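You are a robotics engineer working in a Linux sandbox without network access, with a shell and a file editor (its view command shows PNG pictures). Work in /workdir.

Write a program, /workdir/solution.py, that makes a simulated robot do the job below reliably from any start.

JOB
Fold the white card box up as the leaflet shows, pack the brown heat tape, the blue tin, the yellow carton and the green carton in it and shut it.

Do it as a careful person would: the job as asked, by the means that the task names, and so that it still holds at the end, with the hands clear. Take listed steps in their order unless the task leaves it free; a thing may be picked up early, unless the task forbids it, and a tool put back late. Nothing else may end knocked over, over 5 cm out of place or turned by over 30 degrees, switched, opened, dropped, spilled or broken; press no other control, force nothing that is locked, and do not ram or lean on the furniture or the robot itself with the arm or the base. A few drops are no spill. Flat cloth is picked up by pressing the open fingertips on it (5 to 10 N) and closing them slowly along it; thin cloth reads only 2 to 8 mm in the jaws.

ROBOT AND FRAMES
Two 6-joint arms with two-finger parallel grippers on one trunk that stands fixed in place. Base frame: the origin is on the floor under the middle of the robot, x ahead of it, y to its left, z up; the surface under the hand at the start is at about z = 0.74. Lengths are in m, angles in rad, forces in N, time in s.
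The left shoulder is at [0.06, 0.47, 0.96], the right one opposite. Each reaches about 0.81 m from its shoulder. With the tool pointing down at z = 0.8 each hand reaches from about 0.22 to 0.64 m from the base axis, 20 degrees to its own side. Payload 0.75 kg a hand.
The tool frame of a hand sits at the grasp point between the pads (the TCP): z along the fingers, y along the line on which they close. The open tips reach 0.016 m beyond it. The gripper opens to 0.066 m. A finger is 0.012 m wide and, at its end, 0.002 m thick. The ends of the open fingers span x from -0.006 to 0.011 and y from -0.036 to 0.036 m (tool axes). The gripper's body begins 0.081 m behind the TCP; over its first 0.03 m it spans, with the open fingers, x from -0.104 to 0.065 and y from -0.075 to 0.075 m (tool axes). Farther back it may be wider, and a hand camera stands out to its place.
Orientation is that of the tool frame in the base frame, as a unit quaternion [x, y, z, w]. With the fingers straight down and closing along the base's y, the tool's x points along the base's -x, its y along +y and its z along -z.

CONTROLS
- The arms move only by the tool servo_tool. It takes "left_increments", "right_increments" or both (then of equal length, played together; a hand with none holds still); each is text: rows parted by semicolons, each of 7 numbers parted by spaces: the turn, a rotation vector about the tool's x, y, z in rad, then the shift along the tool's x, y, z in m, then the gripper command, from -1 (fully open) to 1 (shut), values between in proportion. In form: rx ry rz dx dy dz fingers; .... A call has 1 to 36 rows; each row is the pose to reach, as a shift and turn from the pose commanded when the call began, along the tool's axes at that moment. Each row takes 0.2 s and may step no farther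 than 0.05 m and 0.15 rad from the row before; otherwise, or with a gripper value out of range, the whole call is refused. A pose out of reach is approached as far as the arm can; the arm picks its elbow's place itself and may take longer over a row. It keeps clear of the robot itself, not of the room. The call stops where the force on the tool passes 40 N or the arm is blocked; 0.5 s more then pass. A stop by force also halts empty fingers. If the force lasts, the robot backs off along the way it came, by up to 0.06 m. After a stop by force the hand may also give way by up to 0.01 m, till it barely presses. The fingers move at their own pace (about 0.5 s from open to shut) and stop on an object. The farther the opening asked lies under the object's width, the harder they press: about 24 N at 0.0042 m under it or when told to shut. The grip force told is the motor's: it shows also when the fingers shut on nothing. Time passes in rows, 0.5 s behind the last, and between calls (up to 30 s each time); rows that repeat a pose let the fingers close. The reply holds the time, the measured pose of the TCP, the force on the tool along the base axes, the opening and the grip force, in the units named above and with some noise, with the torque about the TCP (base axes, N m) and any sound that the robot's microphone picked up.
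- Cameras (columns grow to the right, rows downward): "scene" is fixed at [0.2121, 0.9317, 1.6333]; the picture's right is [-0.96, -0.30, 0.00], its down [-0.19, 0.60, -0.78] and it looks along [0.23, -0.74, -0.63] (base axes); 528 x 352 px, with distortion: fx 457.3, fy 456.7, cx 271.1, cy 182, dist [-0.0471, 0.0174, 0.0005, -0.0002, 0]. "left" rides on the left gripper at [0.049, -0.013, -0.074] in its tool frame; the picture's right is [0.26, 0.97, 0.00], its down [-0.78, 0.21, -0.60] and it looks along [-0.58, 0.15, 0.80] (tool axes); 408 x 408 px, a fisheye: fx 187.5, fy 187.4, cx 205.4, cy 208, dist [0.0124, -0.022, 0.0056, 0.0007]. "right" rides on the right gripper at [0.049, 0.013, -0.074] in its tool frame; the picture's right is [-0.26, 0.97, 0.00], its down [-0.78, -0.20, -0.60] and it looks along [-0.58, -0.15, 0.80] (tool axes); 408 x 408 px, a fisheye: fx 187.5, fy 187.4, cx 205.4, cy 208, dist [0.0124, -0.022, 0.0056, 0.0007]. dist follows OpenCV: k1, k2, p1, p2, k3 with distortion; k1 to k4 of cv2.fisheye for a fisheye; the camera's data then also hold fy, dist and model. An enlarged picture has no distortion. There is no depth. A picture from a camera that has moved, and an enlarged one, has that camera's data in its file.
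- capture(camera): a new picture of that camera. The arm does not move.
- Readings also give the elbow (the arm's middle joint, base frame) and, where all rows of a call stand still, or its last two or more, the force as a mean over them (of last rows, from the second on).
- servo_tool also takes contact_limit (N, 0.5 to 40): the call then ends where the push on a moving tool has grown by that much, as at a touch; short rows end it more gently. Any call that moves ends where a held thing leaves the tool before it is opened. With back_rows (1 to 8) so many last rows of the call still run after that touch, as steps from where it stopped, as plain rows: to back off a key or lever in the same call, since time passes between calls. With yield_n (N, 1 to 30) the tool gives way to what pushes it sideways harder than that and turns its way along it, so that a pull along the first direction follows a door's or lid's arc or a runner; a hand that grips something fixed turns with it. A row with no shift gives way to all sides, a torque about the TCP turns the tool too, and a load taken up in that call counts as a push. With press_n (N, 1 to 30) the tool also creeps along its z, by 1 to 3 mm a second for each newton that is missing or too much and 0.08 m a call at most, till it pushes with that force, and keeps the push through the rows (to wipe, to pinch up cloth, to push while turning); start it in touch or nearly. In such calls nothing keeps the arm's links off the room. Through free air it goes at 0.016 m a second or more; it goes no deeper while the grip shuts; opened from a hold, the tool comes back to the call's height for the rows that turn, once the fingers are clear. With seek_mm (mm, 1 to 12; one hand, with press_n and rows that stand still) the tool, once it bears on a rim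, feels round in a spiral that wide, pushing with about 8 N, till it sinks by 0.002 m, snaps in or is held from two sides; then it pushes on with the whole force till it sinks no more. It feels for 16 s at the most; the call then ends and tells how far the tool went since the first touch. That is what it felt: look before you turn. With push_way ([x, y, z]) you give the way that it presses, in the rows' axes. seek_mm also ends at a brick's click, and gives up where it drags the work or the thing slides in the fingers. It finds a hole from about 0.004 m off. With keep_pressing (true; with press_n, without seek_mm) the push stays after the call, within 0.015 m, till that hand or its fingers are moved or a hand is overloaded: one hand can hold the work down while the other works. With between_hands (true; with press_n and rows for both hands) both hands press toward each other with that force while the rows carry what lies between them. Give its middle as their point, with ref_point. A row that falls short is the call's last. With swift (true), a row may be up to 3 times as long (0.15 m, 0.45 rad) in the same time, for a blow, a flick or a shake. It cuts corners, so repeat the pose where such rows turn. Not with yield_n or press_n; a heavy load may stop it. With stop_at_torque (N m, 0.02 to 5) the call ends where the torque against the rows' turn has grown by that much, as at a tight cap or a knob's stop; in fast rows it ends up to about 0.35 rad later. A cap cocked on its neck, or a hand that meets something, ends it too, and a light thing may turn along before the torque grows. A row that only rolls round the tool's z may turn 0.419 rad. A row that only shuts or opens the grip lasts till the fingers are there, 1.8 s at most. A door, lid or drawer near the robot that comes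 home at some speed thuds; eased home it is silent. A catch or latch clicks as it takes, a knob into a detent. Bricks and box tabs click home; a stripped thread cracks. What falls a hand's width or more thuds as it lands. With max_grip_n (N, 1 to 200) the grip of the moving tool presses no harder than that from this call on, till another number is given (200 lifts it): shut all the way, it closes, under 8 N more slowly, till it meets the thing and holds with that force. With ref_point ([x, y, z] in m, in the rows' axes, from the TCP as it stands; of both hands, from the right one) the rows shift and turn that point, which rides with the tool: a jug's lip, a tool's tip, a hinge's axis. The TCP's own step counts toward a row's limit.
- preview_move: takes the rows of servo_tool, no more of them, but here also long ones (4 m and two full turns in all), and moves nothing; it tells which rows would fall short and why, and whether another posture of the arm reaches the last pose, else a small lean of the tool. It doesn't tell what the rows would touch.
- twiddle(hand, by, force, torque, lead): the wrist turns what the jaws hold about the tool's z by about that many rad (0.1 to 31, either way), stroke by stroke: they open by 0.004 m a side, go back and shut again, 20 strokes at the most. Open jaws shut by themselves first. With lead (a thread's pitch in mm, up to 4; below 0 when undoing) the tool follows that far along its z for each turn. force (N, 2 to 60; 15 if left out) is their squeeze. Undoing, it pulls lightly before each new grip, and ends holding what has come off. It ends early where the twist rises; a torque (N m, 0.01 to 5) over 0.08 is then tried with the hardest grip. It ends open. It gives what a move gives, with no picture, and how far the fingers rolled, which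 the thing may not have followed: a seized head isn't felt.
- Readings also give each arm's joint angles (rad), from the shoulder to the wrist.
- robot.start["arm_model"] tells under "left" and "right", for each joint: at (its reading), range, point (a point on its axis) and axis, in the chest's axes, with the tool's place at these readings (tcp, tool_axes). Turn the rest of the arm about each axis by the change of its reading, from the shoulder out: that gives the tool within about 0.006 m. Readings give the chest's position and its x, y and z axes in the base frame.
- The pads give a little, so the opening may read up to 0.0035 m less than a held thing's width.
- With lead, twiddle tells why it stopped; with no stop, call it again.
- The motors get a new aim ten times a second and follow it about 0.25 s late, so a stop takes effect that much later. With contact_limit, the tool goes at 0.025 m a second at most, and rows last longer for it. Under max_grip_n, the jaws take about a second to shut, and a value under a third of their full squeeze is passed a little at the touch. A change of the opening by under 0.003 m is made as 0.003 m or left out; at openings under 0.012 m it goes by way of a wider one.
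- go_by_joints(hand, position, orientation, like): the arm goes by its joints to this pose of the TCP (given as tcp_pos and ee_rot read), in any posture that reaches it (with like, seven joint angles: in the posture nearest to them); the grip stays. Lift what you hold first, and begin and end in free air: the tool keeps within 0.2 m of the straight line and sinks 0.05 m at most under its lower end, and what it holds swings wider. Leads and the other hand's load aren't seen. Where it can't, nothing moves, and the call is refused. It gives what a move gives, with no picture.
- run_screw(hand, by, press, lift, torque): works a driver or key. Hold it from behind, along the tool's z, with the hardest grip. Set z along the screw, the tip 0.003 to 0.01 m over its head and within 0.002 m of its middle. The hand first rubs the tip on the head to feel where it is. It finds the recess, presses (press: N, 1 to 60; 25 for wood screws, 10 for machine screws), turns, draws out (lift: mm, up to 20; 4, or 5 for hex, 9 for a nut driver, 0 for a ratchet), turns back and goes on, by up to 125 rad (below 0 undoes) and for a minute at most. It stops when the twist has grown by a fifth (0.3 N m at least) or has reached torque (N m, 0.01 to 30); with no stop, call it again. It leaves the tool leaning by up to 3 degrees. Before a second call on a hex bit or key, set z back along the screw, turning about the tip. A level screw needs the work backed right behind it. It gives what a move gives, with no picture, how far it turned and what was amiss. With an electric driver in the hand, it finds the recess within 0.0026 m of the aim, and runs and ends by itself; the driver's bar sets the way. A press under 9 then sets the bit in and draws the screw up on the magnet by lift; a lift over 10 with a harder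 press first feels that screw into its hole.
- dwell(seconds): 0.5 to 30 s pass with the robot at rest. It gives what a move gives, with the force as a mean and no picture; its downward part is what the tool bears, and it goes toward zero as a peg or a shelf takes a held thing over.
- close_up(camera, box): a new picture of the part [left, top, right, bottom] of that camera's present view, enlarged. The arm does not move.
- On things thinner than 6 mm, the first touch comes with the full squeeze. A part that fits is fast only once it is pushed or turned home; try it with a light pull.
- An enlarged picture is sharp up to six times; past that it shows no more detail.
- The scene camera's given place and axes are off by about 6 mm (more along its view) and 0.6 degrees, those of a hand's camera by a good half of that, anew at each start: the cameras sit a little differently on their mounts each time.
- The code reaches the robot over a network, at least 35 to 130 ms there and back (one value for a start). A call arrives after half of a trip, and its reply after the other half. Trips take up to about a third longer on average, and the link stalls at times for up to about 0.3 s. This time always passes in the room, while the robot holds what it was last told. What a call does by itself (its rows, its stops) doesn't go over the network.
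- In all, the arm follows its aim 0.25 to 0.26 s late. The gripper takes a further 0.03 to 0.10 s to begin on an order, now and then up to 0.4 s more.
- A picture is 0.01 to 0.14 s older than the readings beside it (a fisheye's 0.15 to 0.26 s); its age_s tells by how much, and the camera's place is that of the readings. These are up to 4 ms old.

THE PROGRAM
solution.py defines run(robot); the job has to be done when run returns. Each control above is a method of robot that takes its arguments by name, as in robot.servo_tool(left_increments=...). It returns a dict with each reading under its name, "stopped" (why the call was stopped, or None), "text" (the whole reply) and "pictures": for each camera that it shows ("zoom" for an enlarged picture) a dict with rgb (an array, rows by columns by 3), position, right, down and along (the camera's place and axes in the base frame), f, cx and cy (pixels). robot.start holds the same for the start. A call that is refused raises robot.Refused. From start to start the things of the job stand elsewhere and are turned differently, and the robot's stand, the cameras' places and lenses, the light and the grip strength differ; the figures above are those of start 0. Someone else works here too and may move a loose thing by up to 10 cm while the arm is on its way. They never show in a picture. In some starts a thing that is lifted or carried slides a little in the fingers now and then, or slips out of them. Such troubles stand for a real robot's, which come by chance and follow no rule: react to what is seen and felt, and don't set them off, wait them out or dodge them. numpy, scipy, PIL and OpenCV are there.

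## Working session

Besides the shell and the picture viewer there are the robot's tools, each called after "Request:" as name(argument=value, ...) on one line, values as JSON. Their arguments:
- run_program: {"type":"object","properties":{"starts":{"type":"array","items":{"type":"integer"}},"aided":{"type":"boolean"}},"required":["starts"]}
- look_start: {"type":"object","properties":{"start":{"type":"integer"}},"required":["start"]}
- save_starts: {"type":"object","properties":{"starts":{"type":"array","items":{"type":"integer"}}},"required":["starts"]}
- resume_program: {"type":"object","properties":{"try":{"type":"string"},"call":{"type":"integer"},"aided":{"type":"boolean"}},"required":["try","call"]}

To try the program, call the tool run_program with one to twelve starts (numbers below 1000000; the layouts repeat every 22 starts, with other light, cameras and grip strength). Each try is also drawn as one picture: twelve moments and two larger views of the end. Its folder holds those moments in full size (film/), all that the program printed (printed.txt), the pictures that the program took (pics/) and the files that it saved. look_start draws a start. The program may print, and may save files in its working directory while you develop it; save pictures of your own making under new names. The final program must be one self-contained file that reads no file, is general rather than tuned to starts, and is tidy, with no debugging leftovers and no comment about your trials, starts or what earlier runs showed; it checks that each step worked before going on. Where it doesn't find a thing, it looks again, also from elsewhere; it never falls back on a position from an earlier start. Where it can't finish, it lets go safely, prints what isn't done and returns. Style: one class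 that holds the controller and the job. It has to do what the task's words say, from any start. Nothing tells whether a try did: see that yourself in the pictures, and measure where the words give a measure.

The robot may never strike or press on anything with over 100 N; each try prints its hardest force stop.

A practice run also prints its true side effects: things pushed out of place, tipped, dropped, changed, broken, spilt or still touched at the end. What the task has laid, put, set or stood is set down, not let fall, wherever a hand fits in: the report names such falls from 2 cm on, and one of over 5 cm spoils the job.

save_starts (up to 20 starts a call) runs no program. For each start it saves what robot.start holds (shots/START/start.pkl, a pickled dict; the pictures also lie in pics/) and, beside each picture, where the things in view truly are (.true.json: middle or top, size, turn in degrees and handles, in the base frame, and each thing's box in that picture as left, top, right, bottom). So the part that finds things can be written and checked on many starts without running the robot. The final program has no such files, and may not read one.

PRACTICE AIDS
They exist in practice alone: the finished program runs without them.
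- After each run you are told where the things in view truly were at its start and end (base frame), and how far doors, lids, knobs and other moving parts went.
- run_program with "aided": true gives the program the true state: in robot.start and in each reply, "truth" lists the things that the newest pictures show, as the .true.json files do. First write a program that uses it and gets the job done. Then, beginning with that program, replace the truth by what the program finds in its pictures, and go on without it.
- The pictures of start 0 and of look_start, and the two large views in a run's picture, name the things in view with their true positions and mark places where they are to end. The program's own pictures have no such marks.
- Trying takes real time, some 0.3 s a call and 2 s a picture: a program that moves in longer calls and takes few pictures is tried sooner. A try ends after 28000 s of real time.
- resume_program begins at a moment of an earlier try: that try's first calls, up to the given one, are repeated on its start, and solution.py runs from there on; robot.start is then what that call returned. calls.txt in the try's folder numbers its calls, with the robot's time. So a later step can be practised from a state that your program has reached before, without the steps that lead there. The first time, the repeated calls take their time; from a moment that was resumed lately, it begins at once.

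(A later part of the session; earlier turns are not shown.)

```bash
cd /workdir && cat src/dev.py mk.sh exp/all.py exp/e42.py exp/lev.py exp/e52.py dev/t29.py dev/sum.py
```

```text
# ================================================================ development only
import pickle, os, sys, traceback
np.set_printoptions(precision=1, suppress=True, linewidth=200, floatmode='fixed')
TRUE_NAMES = {'front wall': 'front', 'wall top': 'top', 'inner wall': 'inner', 'back wall': 'back', 'lid': 'lid', 'lid flap': 'flap',
              'left side': 'side+', 'right side': 'side-', 'left front ear': 'front ear+', 'right front ear': 'front ear-',
              'left back ear': 'back ear+', 'right back ear': 'back ear-', 'left lid wing': 'wing+', 'right lid wing': 'wing-'}
SNAPS, LOOKS, LOG = {}, [], []
HELP, PEEK = False, True


def log(*a):
    LOG.append(' '.join(map(str, a)))


class Counter:
    def __init__(self, robot, n=0):
        self._r, self.n, self.last = robot, n, robot.start
        self.start, self.Refused = robot.start, robot.Refused

    def __getattr__(self, k):
        def f(**kw):
            self.n += 1
            self.last = getattr(self._r, k)(**kw)
            return self.last
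        return f


class Dev(BoxPacker):
    verbose, stage = False, 0

    def truth(self):
        out = {}
        for t in self.robot.last.get('truth') or []:
            n = t['name'].replace('white card box ', '')
            if n in TRUE_NAMES: out[TRUE_NAMES[n]] = t['now']
            elif t['name'] == 'white card box': out['box'] = t
            else: out[t['name']] = t
        return out

    def note_drift(self, hand, off):
        if (off > (.6 * MM, .12 * DEG)).any(): log('   #%d drift %s %.1f mm %.2f deg' % (self.robot.n, hand[0], off[0] / MM, off[1] / DEG))

    def picture(self, hand):
        self.view = BoxPacker.picture(self, hand)
        return self.view

    def look(self, hand, slid=3 * MM):
        before = pickle.dumps(self.state()); failed = None; who = sys._getframe(1).f_code.co_name
        try: BoxPacker.look(self, hand, slid)
        except Setback as e: failed = e
        t, view, b = self.truth(), self.view, self.x[SLOT['box']]
        share = view.hit @ view.rims.weight / (view.rims.weight.sum() + 3)
        LOOKS.append(dict(n=self.robot.n, who=who, hand=hand, slid=slid, state=before, truth=t))
        s = '#%d %s %s %.0f %.0f %.1f fit %.2f/%.0f' % (self.robot.n, who, hand[0], b[0] * 1000, b[1] * 1000, b[5] / DEG, share, view.rims.weight.sum())
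        if 'box' in t:
            c = t['box']['centre']; yaw = wrap((t['box']['yaw'] - 180) * DEG)
            s += ' (T%+.0f %+.0f %+.0f%s)' % ((c[0] - b[0]) * 1000, (c[1] - b[1]) * 1000, (yaw - b[5]) / DEG, ' tilt %s' % t['box']['tilt'] if t['box']['tilt'] else '')
        bad = False
        for n in PANELS.names[1:]:
            a = t.get(n, self.fold(n)); said = self.__dict__.setdefault('said', {})
            off = n in t and abs(self.fold(n) - a) > 2.5
            if abs(a - said.get(n, 0)) > 1.4 or off:
                s += ' | %s %s%.0f' % (n, '%.0f/T' % self.fold(n) if off else '' if n in t else '~', a); said[n] = a
            if HELP and n in t and abs(self.fold(n) - a) > 4: self.expect(n, a, 1.5); bad = True
        log(s + (' FAILED' if failed else '')); self.snap()
        if failed or bad: self.overlay(view, who)
        if failed and HELP and 'box' in t and np.linalg.norm(b[:2] - c[:2]) < .015 and slid < .03:
            for n in PANELS.names[1:]:
                if n in t: self.expect(n, t[n], 1)
            self.fit_box(view); failed = None
        if failed: raise failed
        return view

    def overlay(self, view, tag):
        im = cv2.resize(view.rgb[:, :, ::-1], None, fx=2, fy=2, interpolation=cv2.INTER_CUBIC)
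        if hasattr(view, 'hit'):
            for p, hit in zip(view.rims.pixels, view.hit):
                cv2.circle(im, tuple(int(round((c + .5) * 2 - .5)) for c in p), 1, (0, 200, 0) if hit else (0, 0, 255), -1)
        cv2.imwrite('o%03d_%s.jpg' % (self.robot.n, tag), im)

    def peek(self, hand, tag):
        if not PEEK: return
        n0 = len(self.heard); self.listen(self.robot.capture(camera=hand)); tag += self.heard[n0:]; t = self.truth(); said = self.__dict__.setdefault('said', {}); s = ''
        for n in PANELS.names[1:]:
            if n in t and abs(t[n] - said.get(n, 0)) > 1.4: s += ' | %s %.0f' % (n, t[n]); said[n] = t[n]
        if 'box' in t:
            d = (t['box']['centre'][:2] - self.box()[:2, 3]) * 1000
            s += ' (T%+.0f %+.0f%s)' % (*d, ' tilt %s' % t['box']['tilt'] if t['box']['tilt'] else '')
        log('  #%d %s%s' % (self.robot.n, tag, s)); self.snap()

    def tell(self, item, place, fill):
        t = self.truth().get(item.name); s = ''
        if t: s = ' (T%+.0f %+.0f %+.0f%s tilt %s)' % (*(t['centre'] - place[:3, 3] - .008 * Z) * 1000, '' if item.round else ' %+.0f' % (wrap(2 * (t['yaw'] * DEG - rotvec(place)[2])) / 2 / DEG), t['tilt'])
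        log('  #%d %s %s %.0f %.0f fill %.2f%s box %s' % (self.robot.n, sys._getframe(1 + (sys._getframe(1).f_code.co_name == 'see_again')).f_code.co_name, item.name.split()[0], *place[:2, 3] * 1000, fill, s, apply(inv(self.box()), place[:3, 3])[:2] * 1000))

    def note_plan(self, item, p):
        log('  plan', item.name, p.hand, 'heading %.0f>%.0f lean %d>%d cost %.0f' % (p.heading / DEG, p.turned / DEG, p.lean, p.end, p.cost))

    def after_call(self, aims):
        self.snap()
        if self.verbose:
            B = self.box()
            log('  #%d' % self.robot.n, *['%s tip %s miss %s w %.1f/%.0fN F %s' % (h[0], apply(inv(B) @ self.tool(h), TIP) * 1000, B[:3, :3].T @ self.miss(h) * 1000, self.opening[h] * 1000, self.reply[h + '_grip_force'], B[:3, :3].T @ self.reply[h + '_force']) for h in aims])
        for line in self.reply['text'].split('\n'):
            if any(w in line for w in ('sound', 'click', 'thud', 'heard', 'short')): log('  #%d' % self.robot.n, line[:200])
        if self.reply['stopped']: log('  #%d STOP' % self.robot.n, [f.name for f in traceback.extract_stack()][-5:-2], self.reply['stopped'][:100])

    def state(self):
        d = {k: v for k, v in self.__dict__.items() if k not in ('robot', 'view', 'reply', 'items')}
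        d['reply'] = {k: v for k, v in self.reply.items() if k not in ('pictures', 'truth', 'arm_model')}
        d['items'] = [i.pose for i in self.items]
        return d

    def snap(self):
        SNAPS[self.robot.n] = pickle.dumps((self.robot.n, self.state()))

    def save(self, tag):
        self.snap(); log('CHECKPOINT', tag, 'call', self.robot.n, 't', self.reply['time_s'])
        import zlib
        open('snaps.z', 'wb').write(zlib.compress(pickle.dumps((SNAPS, LOOKS)), 1)); open('log.txt', 'w').write('\n'.join(LOG) + '\n')

    @classmethod
    def load(cls, robot, n, d):
        self = cls.__new__(cls); self.__dict__.update(d); self.robot = Counter(robot, n); self.items = make_items()
        for i, p in zip(self.items, d['items']): i.pose = p
        return self

    def note(self, tag, hand, expect=None):
        B = self.box()[:3, :3].T
        log('   #%d %s %s w %.1f%s/%.0fN miss %s F %s' % (self.robot.n, tag, hand[0], self.opening[hand] * 1000, '' if expect is None else '(%.1f)' % (expect * 1000), self.reply[hand + '_grip_force'], B @ self.miss(hand) * 1000, np.round(B @ self.reply[hand + '_force']).astype(int)))

    def go(self, last=7):
        for k, (what, step) in enumerate(self.steps()):
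            if self.stage <= k < last:
                step(); self.stage = k + 1; self.save(what)
        if last == 7: self.withdraw()


def run(robot):
    j = Dev.load(robot, *pickle.loads(CK)) if 'CK' in globals() else Dev(Counter(robot))
    try:
        job(j)
    except Exception as e:
        log(traceback.format_exc()[-900:]); print('FAIL stage', j.stage, repr(e))
    j.save('end')
#!/bin/bash
# mk.sh exp.py [run_folder_prefix call]: builds a development solution.py
cd /workdir
cat src/[a-c]_*.py src/dev.py > solution.py
if [ -n "$2" ]; then python3 -c "
import sys,zlib,base64,pickle,glob
d=pickle.loads(zlib.decompress(open(glob.glob('runs/$2*/snaps.z')[0],'rb').read()))[0][int('$3')]
print('import zlib,base64\nCK=zlib.decompress(base64.b64decode(%r))'%base64.b64encode(zlib.compress(d)))" >> solution.py; fi
cat $1 >> solution.py
python3 -m py_compile solution.py


def job(j):
    j.go()


def job(j):
    j.free_x = .6
    j.go()


def tips(j, hand, c):
    t = [apply(inv(c.frame) @ j.tool(hand), finger_corners(f, j.opening[hand])[:4]) for f in (c.inner, c.outer)]
    return '[w %.1f %2.0fN z %.1f %.1f Fz %.0f]' % (j.opening[hand] * 1000, j.reply[hand + '_grip_force'], t[0][:, 2].min() * 1000, t[1][:, 2].min() * 1000, j.reply[hand + '_force'][2])


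def lever(self, hand, name, width, high, low=-3.3, slow=0, span=3, more=0, squeeze=16, reserve=8, inset=9, first=16, speed=.07, tn=None, **how):
    inset, press, start = inset * MM, -first * Z, 0
    s = ''

    def rim(roll, angle):
        corner = turn(-Y * angle * DEG) @ (width, 0, -CARD / 2) - (-inset, 0, CARD / 2)
        across, _, up = turn(Y * roll * DEG) @ corner
        return across - 0.095 * max(up, 0), up

    def stroke(roll, more):
        angles = np.arange(roll, roll + 90)
        opening = rim(roll, angles[np.argmin([abs(rim(roll, a)[1] - rim(low, start)[1]) for a in angles])])[0]
        return self.footed(crease, roll, opening - MM, crease.inner, -inset - MM, CARD / 2), opening - reserve * MM, press - more * Z

    crease, opening, wide = self.crease(name, **how), rim(-3, start)[0], width + inset + 8 * MM
    outside = opening - inset
    above = self.footed(crease, -7, opening, crease.outer, outside + 4 * MM, 25 * MM)
    if np.linalg.norm(gap(self.planned(hand), above)[:3]) > 30 * MM:
        self.reach(hand, above, opening, hold=2)
        self.look(hand)
        crease = self.crease(name, **how)
    self.move(speed=0.06, **{hand: [(self.footed(crease, -7, opening, crease.outer, outside + 4 * MM, h * MM), opening) for h in (22, 12)]})
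    bite = self.footed(crease, low, opening, crease.inner, -inset - MM, CARD / 2)
    self.move(speed=0.02, hold=1, **{hand: [self.footed(crease, -7, opening, crease.outer, outside + 4 * MM, -CARD / 2),
                                            self.footed(crease, -6, opening, crease.outer, outside - MM, -CARD / 2),
                                            bite, (bite, opening, press / 2), (bite, opening, press)]})
    self.play({hand: [(self.plan[hand], opening - reserve * MM, press)]}, hold=3, max_grip_n=squeeze)
    s += tips(self, hand, crease)
    r0 = low
    if slow:
        self.move(speed=0.07, hold=1, grip=squeeze, **{hand: [stroke(roll, more) for roll in np.linspace(low, low + span, slow + 1)[1:]]})
        s += tips(self, hand, crease); r0 = low + span
    self.move(speed=speed, hold=1, grip=squeeze, **{hand: [stroke(roll, more) for roll in np.linspace(r0, high, 5)[1:]]})
    s += tips(self, hand, crease)
    self.robot.capture(camera=hand); t = self.truth(); got = sum(t.get(n, -99) for n in (tn or [name]))
    self.move(speed=speed, grip=squeeze, **{hand: [stroke(roll, more) for roll in np.linspace(high, 2, 3)[1:]]})
    self.play({hand: [(self.plan[hand], wide, press * t) for t in (1, 0.6, 0.3, 0)]})
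    self.move(speed=0.1, hold=2, **{hand: [(self.footed(crease, 0, wide, crease.inner, -inset - 2 * MM, 4 * MM), wide),
                                           self.footed(crease, 0, wide, crease.inner, -inset - 2 * MM, 25 * MM)]})
    self.expect(name, 1, 2)
    self.look(hand, 5 * MM); LOG.pop()
    return '%4.1f %s x %.0f rest %s' % (got, s, self.box()[0, 3] * 1000, self.truth().get(name))


def trials(j, hand, name, width, base, variants):
    for v in variants:
        try:
            log(name, lever(j, hand, name, width, **{**base, **v}), v)
        except Setback as e:
            log(name, 'SETBACK', e, v); j.let_go(hand)
        if np.linalg.norm(gap(j.box(), j.place)[:2]) > 12 * MM:
            n = len(LOG); j.slide_box(j.place); del LOG[n:]


def job(j):
    j.place = j.box()
    trials(j, 'left', 'side+', 37 * MM, dict(high=12, along=0.045, lean=10), [
        {}, dict(slow=8), dict(more=8), dict(slow=8, more=8), dict(lean=2), dict(lean=2, slow=8, more=8),
        dict(squeeze=10), dict(squeeze=10, slow=8, more=8), dict(squeeze=24, slow=8, more=8), dict(low=-4.5, slow=10, span=4, more=8)])
"""lever strokes from snaps"""
exec(open('/workdir/dev/off.py').read())
import zlib
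want=sys.argv[2:]
rows={}
for d in sorted(glob.glob('/workdir/runs/%s*'%sys.argv[1])):
    S=pickle.loads(zlib.decompress(open(d+'/snaps.z','rb').read()))[0]
    L=open(d+'/log.txt').read().split('\n'); cnt={}; true={}
    for k,l in enumerate(L):
        m=re.search(r'#(\d+) squeezed (\S+) (\w)',l)
        if not m: continue
        n,name,h=int(m[1]),m[2],{'l':'left','r':'right'}[m[3]]
        c=re.search(r' stroke .*','\n'.join(L[k+1:k+5]))
        if not c: continue
        for nm,v in re.findall(r'\| (%s) (?:\S+/T|~)?(-?\d+)'%('top|inner' if name=='top' else re.escape(name)),c[0]): true[nm]=int(v)
        res=true.get(name,0)+(true.get('inner',0) if name=='top' else 0)
        cnt[name]=cnt.get(name,0)+1
        if cnt[name]>3 or want and name not in want: continue
        s='s%-2s #%-3d'%(d.split('start')[1],n)
        for i in (n-2,n-1,n,n+1):
            j=Off.load(SimpleNamespace(start=None,Refused=None),*pickle.loads(S[i]))
            cr=j.crease(name,towards=Y if 'side' in name else -Y if 'wing' in name else -X)
            t=[apply(inv(cr.frame)@j.tool(h),finger_corners(f,j.opening[h])[:4]) for f in (cr.inner,cr.outer)]
            W={'s':37,'w':29.3,'f':29.3,'t':41.8}[name[0]]
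            if i==n-2: s+=' hover x%+.1f z%.0f |'%(t[1][:,0].min()*1000-W-4,t[1][:,2].min()*1000-12)
            elif i<=n: s+=' x%+.1f z %+.1f %+.1f w%.1f %2.0fN Fz%2.0f |'%(t[1][:,0].min()*1000-W,t[0][:,2].min()*1000-1.4,t[1][:,2].min()*1000+1.4,j.opening[h]*1000-W-10,j.reply[h+'_grip_force'],j.reply[h+'_force'][2])
            else: s+=' top %2.0fN Fz%2.0f z%+.1f'%(j.reply[h+'_grip_force'],j.reply[h+'_force'][2],t[0][:,2].min()*1000-1.4)
        rows.setdefault(name,[]).append(s+' -> %d'%res)
for n,v in rows.items(): print(n); print('\n'.join(v))
"""sum.py RUN: anomalies per start"""
import sys,re,glob
for d in sorted(glob.glob('/workdir/runs/%s*'%sys.argv[1])):
    try: L=open(d+'/log.txt').read().split('\n')
    except Exception: print(d,'no log'); continue
    out=[]; strokes=[]; name=None
    for l in L:
        n=re.search(r'#(\d+)',l); n=n[1] if n else ''
        m=re.search(r'squeezed (\S+)',l)
        if m: name=m[1]
        if ' stroke ' in l and name:
            r=re.findall(r'\| (?:%s) (?:\S+/T|~)?(-?\d+)'%('top|inner' if name=='top' else re.escape(name)),l); strokes.append('%s%s'%(name.replace('side','s').replace('wing','w')+':',sum(map(int,r))))
        for nm,a,b in re.findall(r'\| ([a-z +-]+?) (-?\d+)/T(-?\d+)',l):
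            if abs(int(a)-int(b))>5: out.append('#%s %s %s/T%s'%(n,nm,a,b))
        if 'FAILED' in l: out.append('#%s %s FAILED'%(n,l.split()[1]))
        if 'STOP' in l: out.append('#%s STOP %s %s'%(n,re.search(r"\[(.*?)\]",l)[1].replace("'",''),'40N' if '40 N' in l else l[-50:]))
        if 'short by' in l: out.append('#%s short %s'%(n,l[l.index('(row'):][:90]))
        if 'thud' in l: out.append('#%s thud'%n)
        if 'drift' in l and float(l.split()[3])>1.2: out.append(l.strip())
        if 'tilt [' in l or re.search(r'tilt [1-9]\d',l): out.append('#%s tilt'%n)
        if 'CHECKPOINT' in l: out.append('<%s %s>'%(l.split()[-5],l.split()[-3]))
    pr=open(d+'/printed.txt').read().strip().replace('\n',' // ')
    print('==',d.split('/')[-1],'|',' '.join(strokes)); print('   ','; '.join(out)); 
    if pr: print('    PR:',re.sub(r'\(the readings.*?measured one','',pr)[:500])
```

```bash
cd /workdir && cp -r src tmp/src_ctx10 && for s in 5 10; do echo "=== s$s"; awk '/CHECKPOINT folding the ears/{f=1} f' runs/071_start$s/log.txt | grep -v drift | grep -v follow | cut -c1-190 | head -48; done
```

```text
=== s5
CHECKPOINT folding the ears call 338 t 636.0
#340 lever_up l 373 60 -2.7 fit 0.80/108 (T+3 -4 -0)
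   #343 squeezed top l w 42.7(51.7)/1N miss [-0.9  1.3  1.2] F [ 1  2 23]
   #344 top l w 38.3(48.0)/0N miss [-0.5  1.4 -4.4] F [-9 13 22]
#346 stroke l 374 52 -2.7 fit 0.87/97 (T+2 -4 -0)
   #349 squeezed top l w 42.8(51.7)/1N miss [-0.7  0.2  1.1] F [-4  6 22]
   #350 top l w 38.7(48.0)/0N miss [-0.7  1.5 -4.4] F [-9 13 21]
#352 stroke l 373 45 -3.2 fit 0.87/97 (T+2 -5 -1)
#358 drag l 373 46 -3.4 fit 0.84/136 (T+2 -6 -1)
   #361 dragged l w 4.9/0N miss [-1.2  2.7 -1.2] F [ 4 -9  1]
   #361 dragged r w 3.1/0N miss [-5.1  2.8  0.0] F [-6 -9  9]
#363 drag l 381 61 -4.9 fit 0.87/217 (T+3 -5 -0)
#369 lever_up l 381 60 -4.9 fit 0.83/106 (T+3 -4 -0)
   #372 squeezed top l w 44.5(51.7)/5N miss [-4.2  3.5 -1.3] F [-6  6 19]
   #373 top l w 41.6(48.0)/6N miss [-4.0  4.9 -3.8] F [-11  16  24]
#375 stroke l 381 52 -5.4 fit 0.85/95 (T+2 -6 -1) | top 0/T10 | inner 20/T6
#378 hold_down r 381 52 -5.6 fit 0.82/162 (T+2 -6 -0) | top 0/T10 | inner 19/T6
   #387 swung l w 40.1/1N miss [ 0.3  1.1 -0.4] F [-8 10  5]
  #388 over | front 91 | top 22 | inner 13 (T+3 -6)
#390 raise_front l 381 51 -5.7 fit 0.78/181 (T+3 -5 -0) | front 48 | top 0/T10 | inner 14/T6
  #395 down | front 86 | top 97 | inner 17 | side+ 90 | side- 90 | front ear- 90 (T+3 -5)
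   #396 low l w 19.4/7N miss [-1.8  2.1  2.8] F [-9 11  5]
  #397 low | front 89 | inner 57 (T+3 -5)
   #398 pried l w 15.8/17N miss [-1.9 -3.9  3.3] F [ 11 -10  -4]
  #399 pried | top 95 | inner 62 (T+3 -5)
   #402 pried l w 14.9/19N miss [-2.7 -3.7  5.4] F [ 8 -8 -2]
  #403 pried | inner 64 (T+3 -6)
   #406 pried l w 14.4/20N miss [-2.5 -3.5  6.0] F [ 8 -8 -3]
  #407 pried | top 92 | inner 67 (T+3 -6)
   #410 pried l w 11.9/16N miss [-2.6 -2.2  6.0] F [ 6 -6  0]
  #411 pried | top 76 | inner 93 | side+ 88 | side- 88 (T+3 -6)
   #412 back l w 12.4/18N miss [-2.6 -3.0  6.2] F [-9  7  7]
  #413 back | front 91 | top 72 | inner 97 | front ear+ 91 | front ear- 92 (T+3 -6)
#416 roll_front l 381 49 -5.8 fit 0.86/110 (T+3 -4 -0) | front 52 | top 55 | inner 51/T55 | side- 85 | front ear+ 88 | front ear- 88
  #420 STOP ['until', 'roll_front', 'move'] stopped in row 6 (left hand): the force on the tool passed its limit at 42 N (the readings are from 
#428 find_box l 381 49 -5.8 fit 0.87/220 (T+3 -4 -0) | front 56/T52 | inner 49/T55
#432 hold_down r 381 50 -5.8 fit 0.79/136 (T+3 -5 -0) | front ~55 | inner 51/T55 | front ear- 88/T92
  #438 STOP ['until', 'roll_front', 'move'] stopped in row 7 (left hand): the force on the tool passed its limit at 46 N (the readings are from 
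#446 find_box l 382 49 -6.0 fit 0.87/218 (T+2 -5 -1) | front 57/T52 | inner 47/T55 | front ear- ~88
#450 hold_down r 382 49 -6.1 fit 0.79/130 (T+2 -5 -1) | front ~57 | top ~53 | inner 47/T55 | front ear- 88/T92
  #456 STOP ['until', 'roll_front', 'move'] stopped in row 6 (left hand): the force on the tool passed its limit at 44 N (the readings are from 
#464 find_box l 382 48 -6.2 fit 0.87/219 (T+2 -5 -1) | front 56/T52 | top 54 | inner 48/T55 | front ear- ~88
Traceback (most recent call last):
  File "solution.py", line 1899, in run
    job(j)
    ~~~^^^
  File "solution.py", line 1906, in job
    j.go()
=== s10
CHECKPOINT folding the ears call 216 t 393.2
#218 lever_up l 378 60 -3.9 fit 0.80/100 (T+1 +1 -0) | front ear- 89
   #221 squeezed top l w 47.2(51.7)/9N miss [ 0.4  1.4 -0.3] F [-6  7 20]
   #222 top l w 44.2(48.2)/8N miss [ 0.6  2.6 -1.6] F [-10  17  26]
#224 stroke l 379 49 -4.4 fit 0.89/86 (T+1 +1 +0) | top 0/T11 | inner 18/T6
#227 hold_down r 379 49 -4.7 fit 0.68/158 (T+1 +1 +1) | top 0/T11 | inner 18/T6
   #236 swung l w 40.2/1N miss [-0.8  1.6 -1.0] F [-7 11  3]
  #237 over | front 91 | top 24 | inner 12 | front ear- 90 (T+1 +0)
#239 raise_front l 379 48 -4.6 fit 0.82/182 (T+1 +1 +1) | front 48 | top 2/T11 | inner 14/T6 | front ear- 89
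  #244 down | front 86 | top 98 | inner 17 | side+ 90 | front ear+ 89 (T+1 +1)
   #245 low l w 20.0/10N miss [2.7 2.1 2.4] F [-10  12   4]
  #246 low | front 88 | inner 58 (T+1 +0)
   #247 pried l w 9.1/16N miss [ 2.8 -1.7  3.3] F [ 7 -8 -2]
  #248 pried | top 70 | inner 108 | side+ 88 (T+2 +0)
   #249 back l w 9.8/17N miss [ 3.3 -1.2  3.5] F [-9 10  4]
  #250 back | front 91 | inner 110 (T+2 +0)
#253 roll_front l 379 46 -4.8 fit 0.83/86 (T+2 +2 -0) | front 52 | top 60/T55 | inner 53/T62 | front ear+ 88
  #258 down | front 50 (T+2 +2)
   #259 low l w 30.7/29N miss [ 4.3  5.5 -1.3] F [-9 11  1]
  #260 low | front 76 | top 13 | inner 106 | back 2 (T+2 +2 tilt 1)
   #261 pried l w 30.6/29N miss [ 4.4  1.3 -1.7] F [10 -8 -8]
  #262 pried | front 64 | top 15 (T+2 +2 tilt 2)
   #265 pried l w 30.4/32N miss [ 5.0  1.8 -0.2] F [10 -8 -7]
  #266 pried | front 66 | top 13 | inner 86 (T+2 +1)
   #269 pried l w 29.4/26N miss [ 5.5  1.9 -1.2] F [ 9 -8 -7]
  #270 pried | inner 82 (T+2 +1)
   #273 pried l w 29.1/32N miss [ 6.0  1.9 -0.0] F [ 9 -7 -6]
  #274 pried | inner 80 (T+2 +1)
   #275 back l w 29.0/32N miss [ 5.5  2.7 -0.5] F [-8 10  1]
  #276 back | front 70 | top 17 (T+2 +1)
#279 roll_front l 379 45 -4.7 fit 0.91/183 (T+2 +1 -0) | front 49/T52 | top 45/T22 | inner 43/T62
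#288 drag l 380 46 -4.6 fit 0.93/111 (T+1 +1 -0) | front 49/T52 | top 45/T22 | inner 42/T62 | back ~-0
   #291 dragged l w 3.0/0N miss [2.8 1.2 0.0] F [ 5 -8  2]
   #291 dragged r w 4.2/0N miss [-2.6  0.9 -0.8] F [-4 -9  7]
#293 drag l 381 65 -5.0 fit 0.82/184 (T+1 -2 +0) | front 49 | top 45/T23 | inner 43/T62
#299 hold_down r 380 62 -4.9 fit 0.67/155 (T+2 +1 -0) | top ~45 | inner 42/T62
  #305 STOP ['until', 'roll_front', 'move'] stopped in row 5 (left hand): the force on the tool passed its limit at 41 N (the readings are from 
#313 find_box l 380 59 -5.0 fit 0.90/240 (T+2 +3 +0) | front 49/T52 | top 51/T33 | inner 46/T62
#317 hold_down r 380 61 -5.2 fit 0.71/150 (T+2 +1 +0) | front ~50 | top ~51 | inner 44/T62
  #324 down | front -0 | top 44 | inner 56 | front ear+ 85 (T+2 +0)
   #325 low l w 31.7/33N miss [19.7 25.3  4.8] F [-3 13  7]
  #326 low | front 22 | top 74 | inner 60 | front ear+ 91 (T+2 -2)
   #327 pried l w 29.4/33N miss [19.2 18.6  8.0] F [6 4 2]
  #328 pried | front 25 | top 67 | inner 50 (T+2 -2)
  #331 STOP ['until', 'roll_front', 'move'] stopped in row 12 (left hand): the held thing left the tool; the commanded pose is now the measured 
   #332 pried l w 4.8/7N miss [20.0 33.7  0.6] F [ 3 12  0]
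  #333 pried | front 16 | top 50 | inner 29 (T+5 -6)
  #334 STOP ['until', 'roll_front', 'move'] stopped in row 4 (left hand): the held thing left the tool; the commanded pose is now the measured o
```

```bash
cd /workdir && for s in 2; do echo "=== s$s"; awk '/CHECKPOINT folding the sides/{f=1} f' runs/071_start$s/log.txt | grep -v follow | cut -c1-200 | head -50; done; for s in 0 13 18; do echo "=== s$s"; awk '/CHECKPOINT folding the ears/{f=1} /CHECKPOINT folding the front/{f=0} f' runs/071_start$s/log.txt | grep -E "down|low|pried|back |seat|click|roll_front" | grep -v follow| grep -v hold_down | cut -c1-120; done
```

```text
=== s2
CHECKPOINT folding the sides call 328 t 604.4
   #330 drift l 0.9 mm 0.23 deg
#332 hold_down l 361 74 -1.6 fit 0.87/233 (T+7 +1 +1)
#336 fold_ear r 362 73 -1.3 fit 0.75/132 (T+6 +2 +0)
  #338 over | side+ 69 | back ear+ 170 (T+3 +1)
#340 fold_ear r 358 73 -2.6 fit 0.83/138 (T+7 +1 +1) | back ear+ 93
   #344 drift l 1.9 mm 0.29 deg
   #346 drift r 1.6 mm 0.26 deg
#349 drag l 358 73 -2.6 fit 0.90/170 (T+7 +1 +1)
   #352 dragged l w 4.2/0N miss [ 3.0  2.1 -0.7] F [-7  7  6]
   #352 dragged r w 5.0/0N miss [ 3.2 -3.9 -0.6] F [ 3 10  7]
#354 drag l 369 65 -4.3 fit 0.92/233 (T+7 +1 +0)
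   #356 drift l 1.8 mm 0.24 deg
   #358 drift r 1.0 mm 0.18 deg
#360 hold_down l 369 65 -4.3 fit 0.84/234 (T+7 +1 +0) | back ear+ ~95
#364 fold_ear r 369 65 -4.2 fit 0.84/179 (T+7 +1 +0)
  #365 right hand out of reach, approached as far as the arm can: row 4 (row 4: the arm would meet the robot's body; short by 0.01 m and 0.0 rad)
   #369 drift l 1.6 mm 0.38 deg
   #371 drift r 10.8 mm 0.21 deg
#373 find_box l 369 64 -3.9 fit 0.94/305 (T+6 +2 -0) | back ear- ~-31
   #375 drift l 0.7 mm 0.35 deg
#377 hold_down l 368 65 -4.1 fit 0.84/233 (T+7 +1 +0)
#381 fold_ear r 368 65 -4.0 fit 0.84/178 (T+7 +1 +0)
  #383 over | side- 81 | back ear+ 93 | back ear- 172 (T+14 +6)
#385 fold_ear r 368 65 -4.0 fit 0.14/92 (T+14 +6 +2) | side- ~91 | back ear- 84/T95 FAILED
   #389 drift l 1.6 mm 0.45 deg
   #391 drift r 3.4 mm 0.56 deg
#393 find_box l 376 68 -2.2 fit 0.94/307 (T+6 +2 +0) | side- ~81 | back ear+ ~95 | back ear- ~96
   #395 drift l 1.2 mm 0.24 deg
#397 hold_down r 375 69 -2.2 fit 0.85/144 (T+7 +1 +0) | back ear+ 93 | back ear- 95
#401 fold_ear l 380 74 -2.5 fit 0.83/147 (T+6 +1 +1)
  #403 over | side+ 78 | front ear+ 167 (T+6 +1)
#405 fold_ear l 380 74 -2.5 fit 0.83/198 (T+6 +1 +1) | front ear+ 92
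#407 fold_ear l 379 74 -2.4 fit 0.88/222 (T+7 +1 +0)
  #408 STOP ['<lambda>', 'fold_ear', 'move'] stopped in row 5 (left hand): the force on the tool passed its limit at 56 N (the readings are from 
   #412 drift l 3.8 mm 0.99 deg
   #414 drift r 6.0 mm 2.37 deg
#416 find_box l 382 70 -2.6 fit 0.91/300 (T+7 +2 +1) | back ear- ~96
   #418 drift l 2.1 mm 0.73 deg
#420 hold_down r 382 71 -2.5 fit 0.75/145 (T+7 +1 +1) | back ear- 94
#424 fold_ear l 385 76 -3.0 fit 0.83/217 (T+7 +1 +1)
  #426 over | side- 83 | front ear- 169 (T+7 +1)
#428 fold_ear l 386 77 -2.9 fit 0.88/178 (T+6 +0 +1) | side- 81 | front ear- 93
   #432 drift l 0.9 mm 0.34 deg
   #434 drift r 1.2 mm 0.16 deg
#437 drag l 386 76 -2.9 fit 0.87/151 (T+7 +1 +1) | back ear+ ~95
   #440 dragged l w 3.9/0N miss [ 0.6  0.2 -0.5] F [-3  8  7]
   #440 dragged r w 3.4/0N miss [ 4.0 -6.2 -0.7] F [9 7 7]
#442 drag l 377 66 -5.2 fit 0.93/221 (T+6 -0 +0)
   #444 drift l 1.9 mm 0.21 deg
=== s0
  #236 down | front 91 | top 89 | inner 27 | side- 89 | front ear+ 93 | front ear- 95 (T+2 -5)
   #237 low l w 20.2/12N miss [1.5 2.5 1.0] F [-10  11   6]
  #238 low | front 88 | top 97 | inner 59 | side+ 90 | front ear+ 89 | front ear- 89 (T+2 -5)
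   #239 pried l w 11.8/22N miss [ 1.8 -1.7  1.9] F [ 9 -7 -2]
  #240 pried | top 73 | inner 98 | side+ 88 (T+2 -5)
   #243 pried l w 8.6/19N miss [ 1.8 -1.1  2.4] F [ 6 -7  0]
  #244 pried | front 90 | top 69 | inner 111 (T+2 -5)
   #245 back l w 9.0/20N miss [ 1.6 -0.5  2.2] F [-9 10  7]
  #246 back | top 79 | inner 101 (T+2 -5)
  #247 heard: click, click
#249 roll_front l 387 56 -4.3 fit 0.82/105 (T+1 -4 -1) | inner 100
   #255 seat l w 65.9/0N miss [-0.7 -0.9 -2.5] F [ 1 -2 25]
  #256 seat | top 90 | inner 89 (T+1 -4)
=== s13
#196 lever_up l 365 71 -1.4 fit 0.84/107 (T+3 -1 +0) | front ear- 92 | back ear- ~90
  #222 down | front 91 | top 92 | inner 29 | side+ 90 | side- 90 | front ear+ 95 | front ear- 95 (T+5 -0)
   #223 low l w 21.1/14N miss [-0.3  2.1 -0.7] F [-10  12   6]
  #224 low | front 89 | top 97 | inner 59 | front ear+ 90 | front ear- 90 (T+5 -1)
   #225 pried l w 8.6/25N miss [-0.1 -0.7 -0.4] F [ 8 -8 -3]
  #226 pried | top 70 | inner 110 | side+ 88 | side- 88 (T+5 -1)
  #227 heard: click, click
   #227 back l w 9.0/26N miss [ 0.1 -0.5 -0.3] F [-7  9  4]
  #228 back | front 91 | top 79 | inner 101 (T+5 -1)
#231 roll_front l 369 59 -1.8 fit 0.84/107 (T+3 -0 -0)
   #236 seat l w 65.1/0N miss [ 0.3 -0.3 -1.8] F [-1  2 27]
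  #237 seat | top 90 | inner 89 (T+3 -0)
=== s18
#278 lever_up l 365 60 -2.8 fit 0.84/98 (T+0 +0 -0) | front ear- 92 | back ear+ ~85
  #304 down | front 88 | top 91 | inner 21 (T+1 +0)
   #305 low l w 19.8/7N miss [-1.5  2.4  2.0] F [-9 11  7]
  #306 low | top 98 | inner 58 | front ear- 90 (T+1 -1)
   #307 pried l w 8.6/26N miss [-1.1 -1.4  2.8] F [ 7 -8 -4]
  #308 pried | front 90 | top 69 | inner 111 (T+1 -1)
  #309 heard: click, click
   #309 back l w 8.9/26N miss [-1.0 -0.8  2.8] F [-7  8  3]
  #310 back | top 79 | inner 101 | front ear+ 90 (T+2 -1)
#313 roll_front l 366 46 -3.4 fit 0.81/89 (T+1 +1 +0) | inner 100
   #319 seat l w 65.7/0N miss [-0.2 -0.8 -2.8] F [-3  2 25]
  #320 seat | top 92 | inner 87 (T+1 +1)
```

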